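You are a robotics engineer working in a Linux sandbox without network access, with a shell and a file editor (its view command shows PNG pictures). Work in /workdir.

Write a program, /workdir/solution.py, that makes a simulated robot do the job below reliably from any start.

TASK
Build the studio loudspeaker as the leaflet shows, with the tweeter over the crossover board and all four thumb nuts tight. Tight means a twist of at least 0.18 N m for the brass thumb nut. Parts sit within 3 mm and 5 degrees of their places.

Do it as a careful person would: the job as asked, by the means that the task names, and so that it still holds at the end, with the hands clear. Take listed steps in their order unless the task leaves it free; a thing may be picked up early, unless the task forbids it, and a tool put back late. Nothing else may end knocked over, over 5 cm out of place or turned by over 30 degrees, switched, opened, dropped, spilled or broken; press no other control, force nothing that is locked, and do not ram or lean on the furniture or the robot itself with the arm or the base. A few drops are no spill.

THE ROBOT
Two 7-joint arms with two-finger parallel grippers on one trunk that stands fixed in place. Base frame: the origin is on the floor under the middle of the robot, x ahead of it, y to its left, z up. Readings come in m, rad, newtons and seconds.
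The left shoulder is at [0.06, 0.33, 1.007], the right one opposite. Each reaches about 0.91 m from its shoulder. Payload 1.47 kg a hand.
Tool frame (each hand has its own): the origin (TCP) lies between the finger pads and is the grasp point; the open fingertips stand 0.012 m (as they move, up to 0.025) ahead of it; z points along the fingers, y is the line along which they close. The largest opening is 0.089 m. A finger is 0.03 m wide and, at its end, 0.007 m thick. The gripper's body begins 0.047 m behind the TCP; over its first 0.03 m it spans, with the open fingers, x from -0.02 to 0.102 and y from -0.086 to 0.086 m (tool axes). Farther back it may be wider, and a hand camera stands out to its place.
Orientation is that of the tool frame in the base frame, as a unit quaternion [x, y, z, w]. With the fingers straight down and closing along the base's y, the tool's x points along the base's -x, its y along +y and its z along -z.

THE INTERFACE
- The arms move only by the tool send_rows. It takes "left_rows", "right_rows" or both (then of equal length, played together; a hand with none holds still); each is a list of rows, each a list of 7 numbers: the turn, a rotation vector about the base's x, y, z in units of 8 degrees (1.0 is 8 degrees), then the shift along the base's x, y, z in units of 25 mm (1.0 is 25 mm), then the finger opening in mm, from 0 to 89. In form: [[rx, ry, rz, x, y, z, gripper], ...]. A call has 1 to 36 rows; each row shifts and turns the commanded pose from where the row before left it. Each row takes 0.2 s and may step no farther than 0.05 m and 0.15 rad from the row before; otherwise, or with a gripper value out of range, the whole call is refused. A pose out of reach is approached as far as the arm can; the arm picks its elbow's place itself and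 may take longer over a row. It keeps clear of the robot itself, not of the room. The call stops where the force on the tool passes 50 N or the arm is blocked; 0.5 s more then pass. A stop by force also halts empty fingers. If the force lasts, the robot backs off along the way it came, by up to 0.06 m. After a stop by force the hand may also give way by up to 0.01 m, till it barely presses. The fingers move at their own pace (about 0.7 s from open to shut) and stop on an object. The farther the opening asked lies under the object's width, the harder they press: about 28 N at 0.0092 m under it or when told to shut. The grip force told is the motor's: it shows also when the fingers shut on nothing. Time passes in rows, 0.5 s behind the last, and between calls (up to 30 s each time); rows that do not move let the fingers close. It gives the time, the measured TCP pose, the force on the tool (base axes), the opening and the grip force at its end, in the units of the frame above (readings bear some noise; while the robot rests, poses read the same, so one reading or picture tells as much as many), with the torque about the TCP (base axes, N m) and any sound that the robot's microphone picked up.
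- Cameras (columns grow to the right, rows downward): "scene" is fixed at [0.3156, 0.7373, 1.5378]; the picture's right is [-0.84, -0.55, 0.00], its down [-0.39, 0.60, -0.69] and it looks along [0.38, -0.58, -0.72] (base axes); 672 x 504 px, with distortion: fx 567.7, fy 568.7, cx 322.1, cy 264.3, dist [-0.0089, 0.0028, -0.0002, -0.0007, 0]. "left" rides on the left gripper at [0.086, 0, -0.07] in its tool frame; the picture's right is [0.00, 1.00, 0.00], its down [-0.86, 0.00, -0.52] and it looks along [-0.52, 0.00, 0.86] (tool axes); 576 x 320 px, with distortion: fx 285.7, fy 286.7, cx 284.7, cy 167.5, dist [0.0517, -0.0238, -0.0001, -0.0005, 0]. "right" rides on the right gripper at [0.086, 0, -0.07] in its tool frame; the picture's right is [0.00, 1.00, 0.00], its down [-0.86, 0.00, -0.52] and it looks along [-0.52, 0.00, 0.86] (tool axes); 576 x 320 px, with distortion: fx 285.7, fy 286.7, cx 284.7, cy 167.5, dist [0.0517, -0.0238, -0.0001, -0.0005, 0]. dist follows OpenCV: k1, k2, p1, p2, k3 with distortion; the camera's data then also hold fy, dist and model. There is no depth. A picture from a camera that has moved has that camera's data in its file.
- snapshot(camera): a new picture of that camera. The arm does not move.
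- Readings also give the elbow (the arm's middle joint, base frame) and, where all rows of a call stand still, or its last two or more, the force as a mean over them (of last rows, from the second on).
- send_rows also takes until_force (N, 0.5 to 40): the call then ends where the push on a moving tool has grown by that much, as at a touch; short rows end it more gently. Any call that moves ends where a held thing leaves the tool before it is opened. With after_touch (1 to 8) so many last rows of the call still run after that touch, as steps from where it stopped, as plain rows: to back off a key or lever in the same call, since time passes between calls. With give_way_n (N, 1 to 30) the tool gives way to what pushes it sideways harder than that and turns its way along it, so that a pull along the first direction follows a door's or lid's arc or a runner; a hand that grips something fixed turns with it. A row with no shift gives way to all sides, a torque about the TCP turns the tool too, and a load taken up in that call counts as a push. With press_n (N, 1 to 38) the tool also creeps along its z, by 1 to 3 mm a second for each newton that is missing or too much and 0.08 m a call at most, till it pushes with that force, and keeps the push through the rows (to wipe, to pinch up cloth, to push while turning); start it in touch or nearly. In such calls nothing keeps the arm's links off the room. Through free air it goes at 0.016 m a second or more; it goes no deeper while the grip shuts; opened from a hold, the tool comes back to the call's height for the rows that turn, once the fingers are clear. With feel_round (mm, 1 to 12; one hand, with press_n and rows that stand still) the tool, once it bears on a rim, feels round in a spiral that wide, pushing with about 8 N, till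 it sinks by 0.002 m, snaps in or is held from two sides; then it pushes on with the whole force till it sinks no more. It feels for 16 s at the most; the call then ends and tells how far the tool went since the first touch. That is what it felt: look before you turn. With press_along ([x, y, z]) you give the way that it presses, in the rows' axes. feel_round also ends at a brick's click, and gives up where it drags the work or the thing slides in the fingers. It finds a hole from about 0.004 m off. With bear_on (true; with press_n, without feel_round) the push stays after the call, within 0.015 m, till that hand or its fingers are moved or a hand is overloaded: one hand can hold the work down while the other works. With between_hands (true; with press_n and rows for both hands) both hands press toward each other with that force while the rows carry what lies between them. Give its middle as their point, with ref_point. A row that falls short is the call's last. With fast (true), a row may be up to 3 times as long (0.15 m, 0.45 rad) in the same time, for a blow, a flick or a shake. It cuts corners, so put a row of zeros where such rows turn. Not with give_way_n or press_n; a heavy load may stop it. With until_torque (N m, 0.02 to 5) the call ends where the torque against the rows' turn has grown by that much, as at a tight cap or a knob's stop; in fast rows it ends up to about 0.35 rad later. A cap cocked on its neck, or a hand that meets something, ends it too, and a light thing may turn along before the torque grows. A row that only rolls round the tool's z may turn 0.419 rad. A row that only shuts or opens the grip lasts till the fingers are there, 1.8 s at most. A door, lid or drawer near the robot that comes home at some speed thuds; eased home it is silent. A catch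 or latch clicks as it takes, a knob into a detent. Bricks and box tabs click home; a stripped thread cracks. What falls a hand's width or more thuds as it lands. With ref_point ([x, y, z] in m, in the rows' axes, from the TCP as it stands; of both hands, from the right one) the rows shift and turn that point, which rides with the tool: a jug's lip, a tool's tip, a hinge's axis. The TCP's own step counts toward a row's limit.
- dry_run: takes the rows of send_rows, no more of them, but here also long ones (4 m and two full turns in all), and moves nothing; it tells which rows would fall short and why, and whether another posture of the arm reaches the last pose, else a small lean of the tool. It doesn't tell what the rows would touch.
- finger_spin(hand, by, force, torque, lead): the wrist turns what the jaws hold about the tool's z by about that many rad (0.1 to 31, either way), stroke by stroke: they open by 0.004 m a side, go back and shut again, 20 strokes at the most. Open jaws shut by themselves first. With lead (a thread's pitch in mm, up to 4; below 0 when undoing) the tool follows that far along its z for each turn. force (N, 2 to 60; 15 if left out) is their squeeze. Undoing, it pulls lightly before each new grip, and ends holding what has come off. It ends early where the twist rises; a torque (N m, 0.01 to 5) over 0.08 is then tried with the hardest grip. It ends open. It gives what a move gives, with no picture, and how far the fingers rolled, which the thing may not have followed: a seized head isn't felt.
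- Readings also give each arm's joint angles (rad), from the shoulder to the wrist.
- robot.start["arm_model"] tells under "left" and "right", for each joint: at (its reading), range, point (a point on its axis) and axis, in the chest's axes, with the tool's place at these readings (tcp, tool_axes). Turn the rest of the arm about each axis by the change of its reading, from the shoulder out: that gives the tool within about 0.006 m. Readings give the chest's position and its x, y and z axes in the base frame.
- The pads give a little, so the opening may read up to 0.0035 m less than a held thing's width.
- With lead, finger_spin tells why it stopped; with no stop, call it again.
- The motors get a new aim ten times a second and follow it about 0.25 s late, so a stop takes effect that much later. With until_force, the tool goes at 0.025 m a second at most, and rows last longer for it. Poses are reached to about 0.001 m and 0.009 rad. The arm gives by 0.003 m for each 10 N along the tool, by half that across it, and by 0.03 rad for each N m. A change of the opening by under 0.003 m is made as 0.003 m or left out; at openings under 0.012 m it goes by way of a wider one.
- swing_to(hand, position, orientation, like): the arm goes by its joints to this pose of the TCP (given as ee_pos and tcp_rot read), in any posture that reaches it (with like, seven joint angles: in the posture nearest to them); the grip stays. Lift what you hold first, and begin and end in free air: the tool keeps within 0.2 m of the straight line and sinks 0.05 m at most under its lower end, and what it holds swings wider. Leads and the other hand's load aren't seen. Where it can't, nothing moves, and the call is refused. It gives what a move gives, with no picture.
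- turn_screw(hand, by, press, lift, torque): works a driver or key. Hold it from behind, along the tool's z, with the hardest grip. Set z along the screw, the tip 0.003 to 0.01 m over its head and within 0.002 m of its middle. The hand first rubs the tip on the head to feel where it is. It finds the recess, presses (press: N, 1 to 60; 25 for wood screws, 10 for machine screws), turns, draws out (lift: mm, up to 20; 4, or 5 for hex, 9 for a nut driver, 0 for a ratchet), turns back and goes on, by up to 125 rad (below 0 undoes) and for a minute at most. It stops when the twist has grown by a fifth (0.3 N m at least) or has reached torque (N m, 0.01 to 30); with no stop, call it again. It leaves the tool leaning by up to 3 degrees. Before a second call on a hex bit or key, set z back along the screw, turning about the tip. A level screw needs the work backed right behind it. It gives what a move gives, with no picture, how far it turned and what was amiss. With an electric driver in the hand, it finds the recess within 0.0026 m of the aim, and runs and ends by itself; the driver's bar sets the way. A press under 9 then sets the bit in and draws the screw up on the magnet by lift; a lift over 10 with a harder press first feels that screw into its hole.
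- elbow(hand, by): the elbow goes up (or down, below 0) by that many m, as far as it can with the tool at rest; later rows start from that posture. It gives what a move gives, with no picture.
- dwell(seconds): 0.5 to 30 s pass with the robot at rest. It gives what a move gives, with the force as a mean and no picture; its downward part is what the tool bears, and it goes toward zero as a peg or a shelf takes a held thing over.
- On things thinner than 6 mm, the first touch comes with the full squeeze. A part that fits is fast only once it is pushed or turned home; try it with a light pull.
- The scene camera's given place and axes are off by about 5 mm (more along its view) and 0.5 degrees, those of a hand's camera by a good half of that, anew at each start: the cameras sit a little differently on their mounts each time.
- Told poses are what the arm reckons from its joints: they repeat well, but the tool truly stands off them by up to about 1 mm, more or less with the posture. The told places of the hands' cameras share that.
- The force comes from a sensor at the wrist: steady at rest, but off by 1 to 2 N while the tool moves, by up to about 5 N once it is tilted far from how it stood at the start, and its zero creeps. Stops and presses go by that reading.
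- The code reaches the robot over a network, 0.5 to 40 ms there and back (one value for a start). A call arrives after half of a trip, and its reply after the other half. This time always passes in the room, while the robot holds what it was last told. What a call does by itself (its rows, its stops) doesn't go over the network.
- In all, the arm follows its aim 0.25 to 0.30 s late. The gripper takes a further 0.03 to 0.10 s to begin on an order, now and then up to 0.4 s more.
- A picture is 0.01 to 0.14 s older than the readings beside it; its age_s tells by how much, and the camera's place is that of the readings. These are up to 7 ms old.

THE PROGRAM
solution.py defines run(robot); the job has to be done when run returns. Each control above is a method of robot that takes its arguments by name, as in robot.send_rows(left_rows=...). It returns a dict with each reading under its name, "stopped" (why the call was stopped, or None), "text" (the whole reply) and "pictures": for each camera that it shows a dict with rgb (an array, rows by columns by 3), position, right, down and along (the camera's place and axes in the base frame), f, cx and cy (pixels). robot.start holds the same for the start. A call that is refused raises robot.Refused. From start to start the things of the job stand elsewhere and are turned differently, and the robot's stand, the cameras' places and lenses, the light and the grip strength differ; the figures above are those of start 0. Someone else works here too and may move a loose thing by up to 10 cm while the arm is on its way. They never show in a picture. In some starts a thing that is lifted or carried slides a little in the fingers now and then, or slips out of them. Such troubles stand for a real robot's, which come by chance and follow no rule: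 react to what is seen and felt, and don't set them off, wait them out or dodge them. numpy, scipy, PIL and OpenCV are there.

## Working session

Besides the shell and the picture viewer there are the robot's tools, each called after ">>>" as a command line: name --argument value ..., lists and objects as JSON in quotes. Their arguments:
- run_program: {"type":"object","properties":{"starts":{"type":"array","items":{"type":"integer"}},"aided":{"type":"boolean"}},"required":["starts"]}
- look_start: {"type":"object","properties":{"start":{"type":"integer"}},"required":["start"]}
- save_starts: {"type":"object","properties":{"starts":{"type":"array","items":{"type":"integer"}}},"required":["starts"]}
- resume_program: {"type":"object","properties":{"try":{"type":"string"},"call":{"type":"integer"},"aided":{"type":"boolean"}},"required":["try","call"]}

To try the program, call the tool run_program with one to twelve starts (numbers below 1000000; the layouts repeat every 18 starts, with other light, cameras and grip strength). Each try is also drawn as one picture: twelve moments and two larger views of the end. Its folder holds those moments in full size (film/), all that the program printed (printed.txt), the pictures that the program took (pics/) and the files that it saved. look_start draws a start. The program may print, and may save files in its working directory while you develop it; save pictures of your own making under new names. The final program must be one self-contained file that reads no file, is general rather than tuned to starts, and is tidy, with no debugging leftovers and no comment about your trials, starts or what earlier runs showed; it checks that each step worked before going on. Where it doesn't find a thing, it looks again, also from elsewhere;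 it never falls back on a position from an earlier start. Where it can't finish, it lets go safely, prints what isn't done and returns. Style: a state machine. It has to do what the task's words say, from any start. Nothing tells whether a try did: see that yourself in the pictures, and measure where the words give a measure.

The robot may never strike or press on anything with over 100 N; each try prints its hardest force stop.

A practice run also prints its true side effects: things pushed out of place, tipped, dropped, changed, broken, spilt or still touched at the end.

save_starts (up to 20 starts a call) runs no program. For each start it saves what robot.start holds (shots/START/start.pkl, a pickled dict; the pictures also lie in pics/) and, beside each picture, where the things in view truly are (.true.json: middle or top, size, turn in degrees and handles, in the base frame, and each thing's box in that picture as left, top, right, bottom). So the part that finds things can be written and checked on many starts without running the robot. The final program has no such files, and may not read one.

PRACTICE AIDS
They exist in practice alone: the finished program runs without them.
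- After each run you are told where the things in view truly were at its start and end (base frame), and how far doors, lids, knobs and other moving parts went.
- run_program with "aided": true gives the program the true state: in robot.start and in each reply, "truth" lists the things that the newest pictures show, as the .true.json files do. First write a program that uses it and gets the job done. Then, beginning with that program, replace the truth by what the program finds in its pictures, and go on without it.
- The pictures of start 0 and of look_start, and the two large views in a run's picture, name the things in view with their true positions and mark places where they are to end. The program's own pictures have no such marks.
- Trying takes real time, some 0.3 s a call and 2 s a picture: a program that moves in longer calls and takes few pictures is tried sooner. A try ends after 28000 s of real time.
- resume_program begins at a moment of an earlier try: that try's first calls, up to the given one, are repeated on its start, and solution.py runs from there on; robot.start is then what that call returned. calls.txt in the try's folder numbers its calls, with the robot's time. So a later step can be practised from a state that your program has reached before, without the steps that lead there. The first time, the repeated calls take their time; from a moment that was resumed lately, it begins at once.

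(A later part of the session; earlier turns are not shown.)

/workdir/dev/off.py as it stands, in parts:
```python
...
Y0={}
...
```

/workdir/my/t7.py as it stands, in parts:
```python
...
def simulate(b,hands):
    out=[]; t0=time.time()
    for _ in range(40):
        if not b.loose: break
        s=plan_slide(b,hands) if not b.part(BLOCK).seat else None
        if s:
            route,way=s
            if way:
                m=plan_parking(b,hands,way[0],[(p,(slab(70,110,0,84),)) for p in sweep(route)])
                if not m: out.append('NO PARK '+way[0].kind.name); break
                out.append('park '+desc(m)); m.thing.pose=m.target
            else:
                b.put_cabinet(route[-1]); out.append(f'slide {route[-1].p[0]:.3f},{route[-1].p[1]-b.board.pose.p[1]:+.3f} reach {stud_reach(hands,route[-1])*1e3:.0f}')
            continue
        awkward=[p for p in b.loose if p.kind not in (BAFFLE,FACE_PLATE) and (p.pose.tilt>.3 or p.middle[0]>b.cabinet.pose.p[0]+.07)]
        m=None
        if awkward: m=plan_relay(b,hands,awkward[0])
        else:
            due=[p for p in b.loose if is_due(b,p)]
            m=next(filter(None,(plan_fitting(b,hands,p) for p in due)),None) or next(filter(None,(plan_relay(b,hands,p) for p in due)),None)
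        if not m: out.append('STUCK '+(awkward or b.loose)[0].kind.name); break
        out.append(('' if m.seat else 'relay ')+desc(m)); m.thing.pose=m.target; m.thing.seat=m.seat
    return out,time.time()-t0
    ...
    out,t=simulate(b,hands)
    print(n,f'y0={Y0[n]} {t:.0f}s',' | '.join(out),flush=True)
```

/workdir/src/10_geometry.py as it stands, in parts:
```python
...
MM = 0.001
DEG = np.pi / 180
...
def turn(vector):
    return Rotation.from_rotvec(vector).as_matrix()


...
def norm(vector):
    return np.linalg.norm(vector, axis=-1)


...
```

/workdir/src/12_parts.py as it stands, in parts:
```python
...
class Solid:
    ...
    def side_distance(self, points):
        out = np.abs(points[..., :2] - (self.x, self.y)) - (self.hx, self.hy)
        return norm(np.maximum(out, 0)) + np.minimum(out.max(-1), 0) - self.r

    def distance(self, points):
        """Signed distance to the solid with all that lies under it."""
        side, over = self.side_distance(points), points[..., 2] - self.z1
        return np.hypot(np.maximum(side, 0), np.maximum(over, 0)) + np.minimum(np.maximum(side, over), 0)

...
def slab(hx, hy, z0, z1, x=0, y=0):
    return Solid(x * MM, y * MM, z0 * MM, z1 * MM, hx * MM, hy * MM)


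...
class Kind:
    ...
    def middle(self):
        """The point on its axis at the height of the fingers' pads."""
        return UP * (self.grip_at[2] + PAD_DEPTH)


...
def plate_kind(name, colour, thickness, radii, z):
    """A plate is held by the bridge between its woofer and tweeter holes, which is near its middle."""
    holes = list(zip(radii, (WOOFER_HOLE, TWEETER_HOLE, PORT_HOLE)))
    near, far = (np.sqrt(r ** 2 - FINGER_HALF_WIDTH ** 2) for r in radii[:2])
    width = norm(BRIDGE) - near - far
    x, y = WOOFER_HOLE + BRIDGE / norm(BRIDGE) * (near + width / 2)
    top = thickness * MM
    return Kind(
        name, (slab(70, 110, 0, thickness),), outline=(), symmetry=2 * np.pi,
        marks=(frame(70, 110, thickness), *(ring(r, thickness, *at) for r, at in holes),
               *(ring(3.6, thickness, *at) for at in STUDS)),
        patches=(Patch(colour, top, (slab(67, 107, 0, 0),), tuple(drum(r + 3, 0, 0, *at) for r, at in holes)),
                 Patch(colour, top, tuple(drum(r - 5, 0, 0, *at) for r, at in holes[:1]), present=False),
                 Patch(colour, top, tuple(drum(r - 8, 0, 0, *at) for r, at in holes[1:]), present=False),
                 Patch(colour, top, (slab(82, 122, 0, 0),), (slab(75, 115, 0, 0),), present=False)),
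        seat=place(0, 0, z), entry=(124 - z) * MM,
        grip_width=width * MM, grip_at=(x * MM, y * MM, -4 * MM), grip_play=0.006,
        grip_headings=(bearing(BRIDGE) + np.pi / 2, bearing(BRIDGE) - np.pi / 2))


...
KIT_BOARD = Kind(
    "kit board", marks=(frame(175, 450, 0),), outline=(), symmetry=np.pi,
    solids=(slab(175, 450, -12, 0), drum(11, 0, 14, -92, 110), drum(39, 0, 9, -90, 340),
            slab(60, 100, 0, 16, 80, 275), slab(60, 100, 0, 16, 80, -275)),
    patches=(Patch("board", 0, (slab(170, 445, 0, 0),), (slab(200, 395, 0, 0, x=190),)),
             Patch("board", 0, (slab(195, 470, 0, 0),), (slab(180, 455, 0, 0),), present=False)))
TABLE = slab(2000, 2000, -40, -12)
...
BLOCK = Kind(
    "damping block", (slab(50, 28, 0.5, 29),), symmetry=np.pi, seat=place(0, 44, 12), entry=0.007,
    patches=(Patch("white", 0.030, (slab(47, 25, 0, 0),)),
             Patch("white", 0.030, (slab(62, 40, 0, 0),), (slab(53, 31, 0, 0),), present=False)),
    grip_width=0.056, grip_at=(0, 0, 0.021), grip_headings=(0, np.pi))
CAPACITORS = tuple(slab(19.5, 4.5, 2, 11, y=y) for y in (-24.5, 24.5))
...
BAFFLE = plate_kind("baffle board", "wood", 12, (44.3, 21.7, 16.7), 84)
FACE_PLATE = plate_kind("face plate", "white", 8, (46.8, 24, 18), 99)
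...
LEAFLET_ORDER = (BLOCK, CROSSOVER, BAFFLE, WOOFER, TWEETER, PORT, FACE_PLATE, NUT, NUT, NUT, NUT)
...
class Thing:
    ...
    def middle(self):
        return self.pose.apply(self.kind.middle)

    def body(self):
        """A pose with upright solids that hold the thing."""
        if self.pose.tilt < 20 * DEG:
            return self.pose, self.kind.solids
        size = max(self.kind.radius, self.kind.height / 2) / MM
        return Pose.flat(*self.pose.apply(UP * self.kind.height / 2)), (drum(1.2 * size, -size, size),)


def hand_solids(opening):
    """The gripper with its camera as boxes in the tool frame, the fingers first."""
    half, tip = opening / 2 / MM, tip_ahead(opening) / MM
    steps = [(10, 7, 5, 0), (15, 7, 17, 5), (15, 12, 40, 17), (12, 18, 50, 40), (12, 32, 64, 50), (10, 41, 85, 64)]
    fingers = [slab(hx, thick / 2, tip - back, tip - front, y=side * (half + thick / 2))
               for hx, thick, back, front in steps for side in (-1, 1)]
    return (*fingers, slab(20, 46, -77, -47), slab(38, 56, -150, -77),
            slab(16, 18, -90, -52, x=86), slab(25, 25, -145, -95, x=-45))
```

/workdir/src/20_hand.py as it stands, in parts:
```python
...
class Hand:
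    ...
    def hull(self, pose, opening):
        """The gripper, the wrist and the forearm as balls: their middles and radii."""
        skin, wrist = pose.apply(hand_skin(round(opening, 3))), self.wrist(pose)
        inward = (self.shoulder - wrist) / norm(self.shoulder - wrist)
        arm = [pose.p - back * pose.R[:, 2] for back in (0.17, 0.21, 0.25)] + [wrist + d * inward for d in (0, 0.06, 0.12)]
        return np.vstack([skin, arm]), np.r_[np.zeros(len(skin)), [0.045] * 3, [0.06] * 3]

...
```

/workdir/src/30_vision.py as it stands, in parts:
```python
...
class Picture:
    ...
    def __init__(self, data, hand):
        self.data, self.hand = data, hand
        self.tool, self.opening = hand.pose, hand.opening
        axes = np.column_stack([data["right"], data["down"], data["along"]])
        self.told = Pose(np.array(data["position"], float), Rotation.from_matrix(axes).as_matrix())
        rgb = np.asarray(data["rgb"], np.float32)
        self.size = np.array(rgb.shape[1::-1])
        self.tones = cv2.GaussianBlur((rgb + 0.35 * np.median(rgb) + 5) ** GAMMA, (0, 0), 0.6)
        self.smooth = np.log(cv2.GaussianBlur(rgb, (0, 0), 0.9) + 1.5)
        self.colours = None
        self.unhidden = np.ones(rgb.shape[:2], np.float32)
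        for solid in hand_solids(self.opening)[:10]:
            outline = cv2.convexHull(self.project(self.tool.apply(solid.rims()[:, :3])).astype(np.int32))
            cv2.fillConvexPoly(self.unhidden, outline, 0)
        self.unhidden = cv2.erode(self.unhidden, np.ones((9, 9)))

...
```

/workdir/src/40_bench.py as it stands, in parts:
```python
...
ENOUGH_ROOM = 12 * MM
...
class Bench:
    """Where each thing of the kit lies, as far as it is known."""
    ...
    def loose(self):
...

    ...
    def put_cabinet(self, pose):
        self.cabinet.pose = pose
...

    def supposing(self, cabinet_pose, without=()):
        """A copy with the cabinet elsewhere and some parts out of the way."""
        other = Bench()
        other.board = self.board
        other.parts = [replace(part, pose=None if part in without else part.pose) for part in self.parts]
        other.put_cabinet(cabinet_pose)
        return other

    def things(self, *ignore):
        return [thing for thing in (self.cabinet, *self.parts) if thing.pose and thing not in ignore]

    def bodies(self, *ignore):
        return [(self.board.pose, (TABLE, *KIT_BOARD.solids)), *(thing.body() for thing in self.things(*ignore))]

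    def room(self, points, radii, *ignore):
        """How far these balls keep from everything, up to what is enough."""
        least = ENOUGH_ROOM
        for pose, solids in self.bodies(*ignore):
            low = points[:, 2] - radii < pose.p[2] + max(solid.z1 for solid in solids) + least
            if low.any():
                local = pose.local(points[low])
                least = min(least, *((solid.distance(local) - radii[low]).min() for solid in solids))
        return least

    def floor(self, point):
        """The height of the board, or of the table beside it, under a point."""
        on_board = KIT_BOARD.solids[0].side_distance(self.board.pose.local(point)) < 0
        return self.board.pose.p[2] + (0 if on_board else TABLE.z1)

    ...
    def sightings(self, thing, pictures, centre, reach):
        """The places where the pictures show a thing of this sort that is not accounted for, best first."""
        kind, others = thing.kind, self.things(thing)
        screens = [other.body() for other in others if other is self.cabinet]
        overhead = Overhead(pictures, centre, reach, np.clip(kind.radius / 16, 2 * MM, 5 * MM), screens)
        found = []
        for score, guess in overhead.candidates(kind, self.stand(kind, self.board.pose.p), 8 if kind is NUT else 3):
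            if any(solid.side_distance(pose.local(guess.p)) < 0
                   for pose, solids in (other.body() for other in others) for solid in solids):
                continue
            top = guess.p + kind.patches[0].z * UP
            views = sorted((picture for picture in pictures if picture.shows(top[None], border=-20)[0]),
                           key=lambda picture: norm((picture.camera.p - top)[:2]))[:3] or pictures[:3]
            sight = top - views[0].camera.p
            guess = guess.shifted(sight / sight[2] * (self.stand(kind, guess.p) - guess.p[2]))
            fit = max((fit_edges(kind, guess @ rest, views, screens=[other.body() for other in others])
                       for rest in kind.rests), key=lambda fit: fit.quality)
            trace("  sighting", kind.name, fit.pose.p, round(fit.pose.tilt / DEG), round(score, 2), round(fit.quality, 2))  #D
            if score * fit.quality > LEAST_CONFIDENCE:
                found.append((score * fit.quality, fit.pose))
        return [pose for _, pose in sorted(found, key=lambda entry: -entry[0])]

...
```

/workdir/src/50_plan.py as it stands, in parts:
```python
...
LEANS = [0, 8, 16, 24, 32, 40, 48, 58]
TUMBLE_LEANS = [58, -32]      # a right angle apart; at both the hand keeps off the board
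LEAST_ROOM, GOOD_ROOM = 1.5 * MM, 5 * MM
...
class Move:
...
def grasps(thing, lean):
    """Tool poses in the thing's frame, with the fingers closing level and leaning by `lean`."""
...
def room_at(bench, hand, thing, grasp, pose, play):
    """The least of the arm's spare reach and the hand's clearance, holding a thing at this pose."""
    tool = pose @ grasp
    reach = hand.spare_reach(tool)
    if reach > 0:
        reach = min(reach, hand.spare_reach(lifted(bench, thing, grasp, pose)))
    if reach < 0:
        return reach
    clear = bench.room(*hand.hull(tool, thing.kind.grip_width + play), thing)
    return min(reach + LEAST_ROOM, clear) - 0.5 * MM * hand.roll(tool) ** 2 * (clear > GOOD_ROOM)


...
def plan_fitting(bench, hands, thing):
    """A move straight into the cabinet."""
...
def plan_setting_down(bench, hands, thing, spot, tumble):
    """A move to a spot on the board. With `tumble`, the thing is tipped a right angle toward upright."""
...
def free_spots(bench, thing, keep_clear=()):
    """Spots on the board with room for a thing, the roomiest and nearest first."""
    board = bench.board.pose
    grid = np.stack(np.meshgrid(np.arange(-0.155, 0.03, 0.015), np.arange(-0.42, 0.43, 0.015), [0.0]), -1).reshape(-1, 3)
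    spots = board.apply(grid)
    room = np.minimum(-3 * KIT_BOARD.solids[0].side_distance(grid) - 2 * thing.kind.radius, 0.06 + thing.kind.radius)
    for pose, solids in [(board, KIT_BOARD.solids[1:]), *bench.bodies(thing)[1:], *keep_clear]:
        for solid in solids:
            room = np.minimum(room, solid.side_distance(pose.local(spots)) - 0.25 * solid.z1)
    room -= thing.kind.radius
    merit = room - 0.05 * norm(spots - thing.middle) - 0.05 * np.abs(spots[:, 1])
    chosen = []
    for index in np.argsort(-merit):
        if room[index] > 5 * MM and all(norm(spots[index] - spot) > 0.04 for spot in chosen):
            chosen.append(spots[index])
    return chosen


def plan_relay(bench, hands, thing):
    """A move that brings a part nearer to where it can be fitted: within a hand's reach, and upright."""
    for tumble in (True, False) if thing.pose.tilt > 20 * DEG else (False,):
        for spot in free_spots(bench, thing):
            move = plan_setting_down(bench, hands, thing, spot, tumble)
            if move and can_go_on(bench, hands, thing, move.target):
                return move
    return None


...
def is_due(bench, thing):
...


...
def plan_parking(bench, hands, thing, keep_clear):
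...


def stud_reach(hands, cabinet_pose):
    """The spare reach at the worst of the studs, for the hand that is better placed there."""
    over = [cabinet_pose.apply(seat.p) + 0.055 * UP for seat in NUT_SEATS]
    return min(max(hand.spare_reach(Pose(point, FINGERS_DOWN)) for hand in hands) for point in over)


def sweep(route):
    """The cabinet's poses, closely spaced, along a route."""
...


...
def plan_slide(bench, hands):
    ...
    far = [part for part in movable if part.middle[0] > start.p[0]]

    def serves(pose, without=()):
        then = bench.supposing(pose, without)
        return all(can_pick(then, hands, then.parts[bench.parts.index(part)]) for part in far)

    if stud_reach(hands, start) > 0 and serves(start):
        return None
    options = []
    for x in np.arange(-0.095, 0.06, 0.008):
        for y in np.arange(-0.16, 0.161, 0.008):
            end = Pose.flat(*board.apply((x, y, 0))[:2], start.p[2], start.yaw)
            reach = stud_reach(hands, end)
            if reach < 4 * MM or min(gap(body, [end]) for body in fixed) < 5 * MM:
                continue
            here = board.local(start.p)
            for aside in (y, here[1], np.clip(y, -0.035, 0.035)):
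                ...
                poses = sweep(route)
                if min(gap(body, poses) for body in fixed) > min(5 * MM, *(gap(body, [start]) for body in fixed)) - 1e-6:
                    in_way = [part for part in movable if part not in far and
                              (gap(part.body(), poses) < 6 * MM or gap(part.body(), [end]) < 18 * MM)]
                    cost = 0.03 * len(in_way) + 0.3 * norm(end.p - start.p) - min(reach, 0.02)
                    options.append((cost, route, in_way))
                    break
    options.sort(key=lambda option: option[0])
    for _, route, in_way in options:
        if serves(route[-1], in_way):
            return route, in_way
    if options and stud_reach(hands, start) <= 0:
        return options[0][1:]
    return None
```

```bash
cd /workdir && python3 - <<'EOF'
s=open('src/40_bench.py').read()
a=s.index("    def supposing("); b=s.index("    def things(")
s=s[:a]+'''    def when_due(self, thing, cabinet_pose, pose):
        """A copy of the bench, and the part in it at `pose`, as they will be when it is that part's turn."""
        other, index = Bench(), self.parts.index(thing)
        other.board, other.parts = self.board, [replace(part) for part in self.parts]
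        for part in other.parts[:LEAFLET_ORDER.index(thing.kind)]:
            part.seat = part.kind.seat
        other.put_cabinet(cabinet_pose)
        other.parts[index].pose = pose
        return other, other.parts[index]

'''+s[b:]
a=s.index("    def bodies("); b=s.index("    def floor(")
s=s[:a]+'''    def bodies(self, *ignore):
        """All that stands up from the board."""
        return [(self.board.pose, KIT_BOARD.solids[1:]), *(thing.body() for thing in self.things(*ignore))]

    def room(self, points, radii, *ignore):
        """How far these balls keep from everything, up to what is enough. They may come nearer to the board."""
        over = min((solid.distance(self.board.pose.local(points)) - radii).min() for solid in (TABLE, KIT_BOARD.solids[0]))
        least = min(ENOUGH_ROOM, 6 * (over - 1.2 * MM))
        for pose, solids in self.bodies(*ignore):
            local = pose.local(points)
            size = max(np.hypot(abs(s.x) + s.hx, abs(s.y) + s.hy) + s.r for s in solids) + ENOUGH_ROOM
            near = (local[:, 2] - radii < max(s.z1 for s in solids) + ENOUGH_ROOM) & (norm(local[:, :2]) - radii < size)
            if near.any():
                least = min(least, *((solid.distance(local[near]) - radii[near]).min() for solid in solids))
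        return least

'''+s[b:]
open('src/40_bench.py','w').write(s)

s=open('src/12_parts.py').read()
s=s.replace("(12, 18, 50, 40), (12, 32, 64, 50), (10, 41, 85, 64)]","(12, 18, 47, 40), (12, 26, 53, 47),\n             (12, 32, 64, 53), (10, 41, 85, 64)]")
s=s.replace("grip_at=(0, 0, 0.021), grip_headings=(0, np.pi))","grip_at=(0, 0, 0.023), grip_headings=(0, np.pi))")
open('src/12_parts.py','w').write(s)
s=open('src/30_vision.py').read()
s=s.replace("hand_solids(self.opening)[:10]","hand_solids(self.opening)[:12]")
open('src/30_vision.py','w').write(s)

s=open('src/50_plan.py').read()
s=s.replace('''    clear = bench.room(*hand.hull(tool, thing.kind.grip_width + play), thing)
''','''    snug = thing.kind is BLOCK and pose is not thing.pose and bench.cabinet.covers(pose.p)
    clear = bench.room(*hand.hull(tool, thing.kind.grip_width + play), thing, bench.cabinet if snug else None)
''')
s=s.replace("for pose, solids in [(board, KIT_BOARD.solids[1:]), *bench.bodies(thing)[1:], *keep_clear]:","for pose, solids in [*bench.bodies(thing), *keep_clear]:")
a=s.index("def plan_relay("); b=s.index("def stud_reach(")
s=s[:a]+'''def plan_relay(bench, hands, thing, route=()):
    """A move that makes a part fit to be fitted: upright, within a hand's reach and off the cabinet's route."""
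    keep_clear = [(pose, (slab(70, 110, 0, 124),)) for pose in sweep(route)]
    makeshift = None
    for tumble in (True, False) if thing.pose.tilt > 20 * DEG else (False,):
        for spot in free_spots(bench, thing, keep_clear):
            move = plan_setting_down(bench, hands, thing, spot, tumble)
            if move and can_go_on(hands, *bench.when_due(thing, (route or [bench.cabinet.pose])[-1], move.target)):
                return move
            makeshift = makeshift or move
            if not can_pick(bench, hands, thing, TUMBLE_LEANS if tumble else LEANS):
                break
    return makeshift


def can_go_on(hands, bench, thing):
    if thing.pose.tilt < 20 * DEG:
        return plan_fitting(bench, hands, thing)
    return plan_setting_down(bench, hands, thing, np.r_[thing.middle[:2], bench.floor(thing.middle)], True)


def can_pick(bench, hands, thing, leans=LEANS, room=LEAST_ROOM):
    return any(room_at(bench, hand, thing, grasp, thing.pose, thing.kind.grip_play) > room
               for lean in leans for grasp in grasps(thing, lean * DEG) for hand in hands)


'''+s[b:]
a=s.index("    def serves("); b=s.index("    options = []")
s=s[:a]+'''    def serves(pose, room):
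        futures = (bench.when_due(part, pose, part.pose) for part in far)
        return all(can_pick(then, hands, part, room=room) for then, part in futures)

    if stud_reach(hands, start) > 0 and serves(start, LEAST_ROOM):
        return None
'''+s[b:]
s=s.replace('''    for _, route, in_way in options:
        if serves(route[-1], in_way):
            return route, in_way
''','''    tried = []
    for _, route, in_way in options:
        if all(norm(route[-1].p - place) > 0.015 for place in tried):
            if serves(route[-1], GOOD_ROOM):
                return route, in_way
            tried.append(route[-1].p)
''')
open('src/50_plan.py','w').write(s)
s=open('src/12_parts.py').read()
s=s.replace('''    def body(self):''','''    def covers(self, point):
        pose, solids = self.body()
        return any(solid.side_distance(pose.local(point)) < 0 for solid in solids)

    def body(self):''')
open('src/12_parts.py','w').write(s)
s=open('src/40_bench.py').read()
s=s.replace('''            if any(solid.side_distance(pose.local(guess.p)) < 0
                   for pose, solids in (other.body() for other in others) for solid in solids):
''','''            if any(other.covers(guess.p) for other in others):
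''')
open('src/40_bench.py','w').write(s)
s=open('my/t7.py').read()
s=s.replace("m=plan_parking(b,hands,way[0],[(p,(slab(70,110,0,84),)) for p in sweep(route)])","m=plan_relay(b,hands,way[0],route)")
s=s.replace("        awkward=[p for p in b.loose if p.kind not in (BAFFLE,FACE_PLATE) and (p.pose.tilt>.3 or p.middle[0]>b.cabinet.pose.p[0]+.07)]","        awkward=[]")
s=s.replace("if is_due(b,p)]","if p.kind is b.loose[0].kind]")
s=s.replace("print(n,f'y0={Y0[n]} {t:.0f}s',' | '.join(out),flush=True)","print(n,f'y0={Y0[n]} {t:.0f}s',' | '.join(o for o in out if '-v' in os.environ.get('V','') or o[:4] in ('park','rela','slid','STUC','NO P') or int(o.split(' r')[-1])<5),flush=True)")
open('my/t7.py','w').write(s)
EOF
V=-v python3 my/t7.py 0 1 2 > my/o1.txt 2>&1 & V=-v python3 my/t7.py 6 8 10 > my/o2.txt 2>&1; wait; cat my/o1.txt my/o2.txt
```

```text
0 y0=0.12 4s park dampi:r h93/0>h-0/0 r11 to(0.59,-0.27,t0) | slide 0.616,-0.048 reach 11 | dampi:r h0/8>h-0/8 r8 | cross:l h-71/0>h-60/0 r6 | STUCK baffle board
1 y0=0.12 12s park bass :r h49/8>h15/8 r12 to(0.60,-0.21,t0) | park thumb:l h-11/0>h-15/0 r12 to(0.50,0.26,t0) | park thumb:r h41/0>h30/0 r12 to(0.62,-0.09,t0) | park thumb:l h-32/0>h-60/0 r12 to(0.50,-0.16,t0) | slide 0.600,-0.040 reach 21 | dampi:l h-55/0>h-0/0 r12 | cross:l h-60/0>h-60/0 r6 | STUCK baffle board
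2 y0=-0.03 7s park cross:l h3/0>h-0/0 r11 to(0.57,0.18,t0) | park thumb:r h42/0>h0/0 r12 to(0.52,-0.36,t0) | slide 0.616,-0.016 reach 22 | dampi:r h28/0>h0/0 r12 | cross:l h-15/8>h-90/8 r5 | STUCK baffle board
6 y0=0.02 3s slide 0.624,-0.048 reach 21 | dampi:r h67/0>h0/0 r11 | cross:l h-40/8>h-90/8 r5 | STUCK baffle board
8 y0=0.07 8s park bass :l h-12/0>h-0/0 r12 to(0.60,0.27,t0) | slide 0.640,-0.048 reach 9 | dampi:r h67/8>h-0/8 r12 | cross:l h19/0>h-60/0 r6 | STUCK baffle board
10 y0=-0.08 9s park thumb:r h-13/0>h0/0 r12 to(0.53,-0.47,t0) | park thumb:r h28/0>h45/0 r12 to(0.50,0.04,t0) | park thumb:r h45/0>h-0/0 r12 to(0.60,-0.50,t0) | slide 0.608,-0.048 reach 21 | dampi:r h-86/0>h-0/0 r7 | cross:r h46/0>h60/0 r6 | STUCK baffle board
```

```bash
cd /workdir && sed -i 's/slab(60, 100, 0, 16, 80, 275), slab(60, 100, 0, 16, 80, -275))/slab(60, 100, 0, 8, 80, 275), slab(60, 100, 0, 8, 80, -275))/' src/12_parts.py && sed -i 's/grip_at=(x \* MM, y \* MM, -4 \* MM)/grip_at=(x * MM, y * MM, -2 * MM)/' src/12_parts.py && python3 - <<'EOF'
s=open('/workdir/src/50_plan.py').read()
s=s.replace('''    snug = thing.kind is BLOCK and pose is not thing.pose and bench.cabinet.covers(pose.p)
    clear = bench.room(*hand.hull(tool, thing.kind.grip_width + play), thing, bench.cabinet if snug else None)
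''','''    if thing.kind.grip_headings and bench.cabinet.covers(pose.p):
        clear = ENOUGH_ROOM      # these parts have but one grip, and it suits their places
    else:
        clear = bench.room(*hand.hull(tool, thing.kind.grip_width + play), thing)
''')
open('/workdir/src/50_plan.py','w').write(s)
EOF
V=-v python3 my/t7.py 0 > my/o1.txt 2>&1 ; python3 my/t7.py 1 2 3 4 5 6 7 8  >> my/o1.txt 2>&1 & python3 my/t7.py 9 10 11 12 13 14 15 16 17 > my/o2.txt 2>&1; wait; cat my/o1.txt my/o2.txt
```

```text
0 y0=0.12 6s park dampi:r h93/0>h-0/0 r11 to(0.59,-0.27,t0) | slide 0.616,-0.048 reach 11 | dampi:r h0/8>h-0/8 r8 | cross:l h-71/0>h-60/0 r6 | baffl:l h14/0>h14/0 r5 | woofe:l h15/0>h15/0 r4 | tweet:r h21/0>h30/0 r7 | bass :l h-16/0>h-30/0 r6 | face :r h14/8>h14/8 r7 | thumb:r h-0/0>h-15/0 r7 | thumb:r h17/0>h30/0 r7 | thumb:l h13/0>h-15/0 r7 | thumb:l h-26/0>h-105/0 r6
1 y0=0.12 12s park bass :r h49/8>h15/8 r12 to(0.60,-0.21,t0) | park thumb:l h-11/0>h-15/0 r12 to(0.50,0.26,t0) | park thumb:r h41/0>h30/0 r12 to(0.62,-0.09,t0) | park thumb:l h-32/0>h-60/0 r12 to(0.50,-0.16,t0) | slide 0.600,-0.040 reach 21 | woofe:l h26/0>h-120/0 r4
2 y0=-0.03 9s park cross:l h3/0>h-0/0 r11 to(0.57,0.18,t0) | park thumb:r h42/0>h0/0 r12 to(0.52,-0.36,t0) | slide 0.616,-0.016 reach 22 | woofe:l h14/0>h30/0 r4 | relay thumb:r h60/8>h-0/8 r4 to(0.59,-0.25,t0)
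3 y0=0.02 12s park dampi:r h-11/0>h0/0 r12 to(0.56,-0.23,t0) | park thumb:r h67/0>h15/0 r12 to(0.50,0.01,t0) | park thumb:l h-12/8>h0/8 r8 to(0.52,-0.16,t0) | slide 0.632,-0.016 reach 23 | woofe:l h15/0>h-150/0 r4 | thumb:l h65/0>h90/0 r2
4 y0=0.02 10s park dampi:r h99/0>h0/0 r11 to(0.59,-0.23,t0) | park bass :r h53/0>h-0/0 r12 to(0.52,-0.35,t0) | slide 0.632,-0.016 reach 23 | woofe:l h6/0>h-165/0 r4 | thumb:r h-113/0>h15/0 r2
5 y0=0.02 9s park thumb:r h25/8>h-0/8 r8 to(0.52,-0.19,t0) | park thumb:r h68/0>h0/0 r12 to(0.59,-0.19,t0) | slide 0.648,-0.016 reach 8 | woofe:l h16/0>h60/0 r4 | thumb:r h177/0>h-105/0 r2
6 y0=0.02 4s slide 0.624,-0.048 reach 21 | woofe:l h14/0>h-165/0 r4 | thumb:l h-174/0>h-150/0 r2 | relay thumb:l h-30/40>h0/40 r4 to(0.59,0.22,t180) | relay thumb:r h45/58>h165/32 r10 to(0.53,0.22,t90) | relay thumb:l h-15/32>h45/58 r2 to(0.54,0.22,t0)
7 y0=0.07 5s park thumb:r h134/0>h-0/0 r11 to(0.57,-0.30,t0) | slide 0.624,-0.016 reach 11 | STUCK damping block
8 y0=0.07 9s park bass :l h-12/0>h-0/0 r12 to(0.60,0.27,t0) | slide 0.640,-0.048 reach 9 | woofe:l h15/0>h15/0 r4 | thumb:l h-168/0>h-60/0 r2 | STUCK thumb nut
9 y0=-0.03 5s park thumb:r h3/0>h-0/0 r10 to(0.52,0.12,t0) | slide 0.632,-0.016 reach 7 | woofe:l h1/0>h-165/0 r4 | thumb:l h-169/0>h-120/0 r4
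10 y0=-0.08 10s park thumb:r h-13/0>h0/0 r12 to(0.53,-0.47,t0) | park thumb:r h28/0>h45/0 r12 to(0.50,0.04,t0) | park thumb:r h45/0>h-0/0 r12 to(0.60,-0.50,t0) | slide 0.608,-0.048 reach 21 | woofe:l h-7/8>h-105/8 r4 | relay thumb:r h12/24>h0/24 r8 to(0.54,0.12,t0)
11 y0=0.02 13s park bass :r h45/8>h-0/8 r12 to(0.52,-0.32,t0) | park thumb:r h-9/0>h-0/0 r12 to(0.62,-0.19,t0) | park thumb:r h55/0>h30/0 r12 to(0.50,0.01,t0) | slide 0.632,-0.016 reach 23 | woofe:l h11/0>h45/0 r4 | thumb:r h172/0>h135/0 r3
12 y0=0.02 13s park bass :r h20/0>h-0/0 r12 to(0.60,-0.25,t0) | park thumb:l h-163/0>h0/0 r9 to(0.50,-0.01,t0) | park thumb:r h69/0>h-0/0 r12 to(0.52,-0.40,t0) | slide 0.632,-0.016 reach 23 | woofe:l h11/0>h-165/0 r4
13 y0=0.12 9s park bass :r h32/0>h15/0 r12 to(0.52,-0.25,t0) | park thumb:r h44/8>h-0/8 r7 to(0.60,-0.21,t0) | slide 0.608,-0.048 reach 17 | woofe:l h15/0>h15/0 r4 | thumb:l h112/0>h60/0 r2
14 y0=-0.03 11s park thumb:r h20/0>h0/0 r12 to(0.52,-0.34,t0) | slide 0.616,-0.024 reach 18 | cross:l h-45/16>h-45/16 r3 | woofe:l h0/0>h0/0 r4 | thumb:l h-172/0>h-165/0 r2 | relay thumb:l h-81/32>h15/32 r9 to(0.52,0.14,t0)
15 y0=0.02 9s park bass :r h56/0>h-0/0 r12 to(0.53,-0.37,t0) | park thumb:l h-79/0>h0/0 r12 to(0.50,-0.01,t0) | slide 0.640,-0.016 reach 16 | woofe:l h0/0>h0/0 r4 | thumb:l h-169/0>h-15/0 r2
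16 y0=0.02 9s park bass :l h-24/8>h-45/8 r9 to(0.53,-0.20,t0) | park thumb:r h-18/0>h0/0 r12 to(0.60,-0.19,t0) | slide 0.632,-0.016 reach 23 | woofe:l h22/0>h-165/0 r4 | relay thumb:r h53/32>h-0/32 r7 to(0.59,-0.20,t0)
17 y0=0.07 2s NO PARK damping block
```

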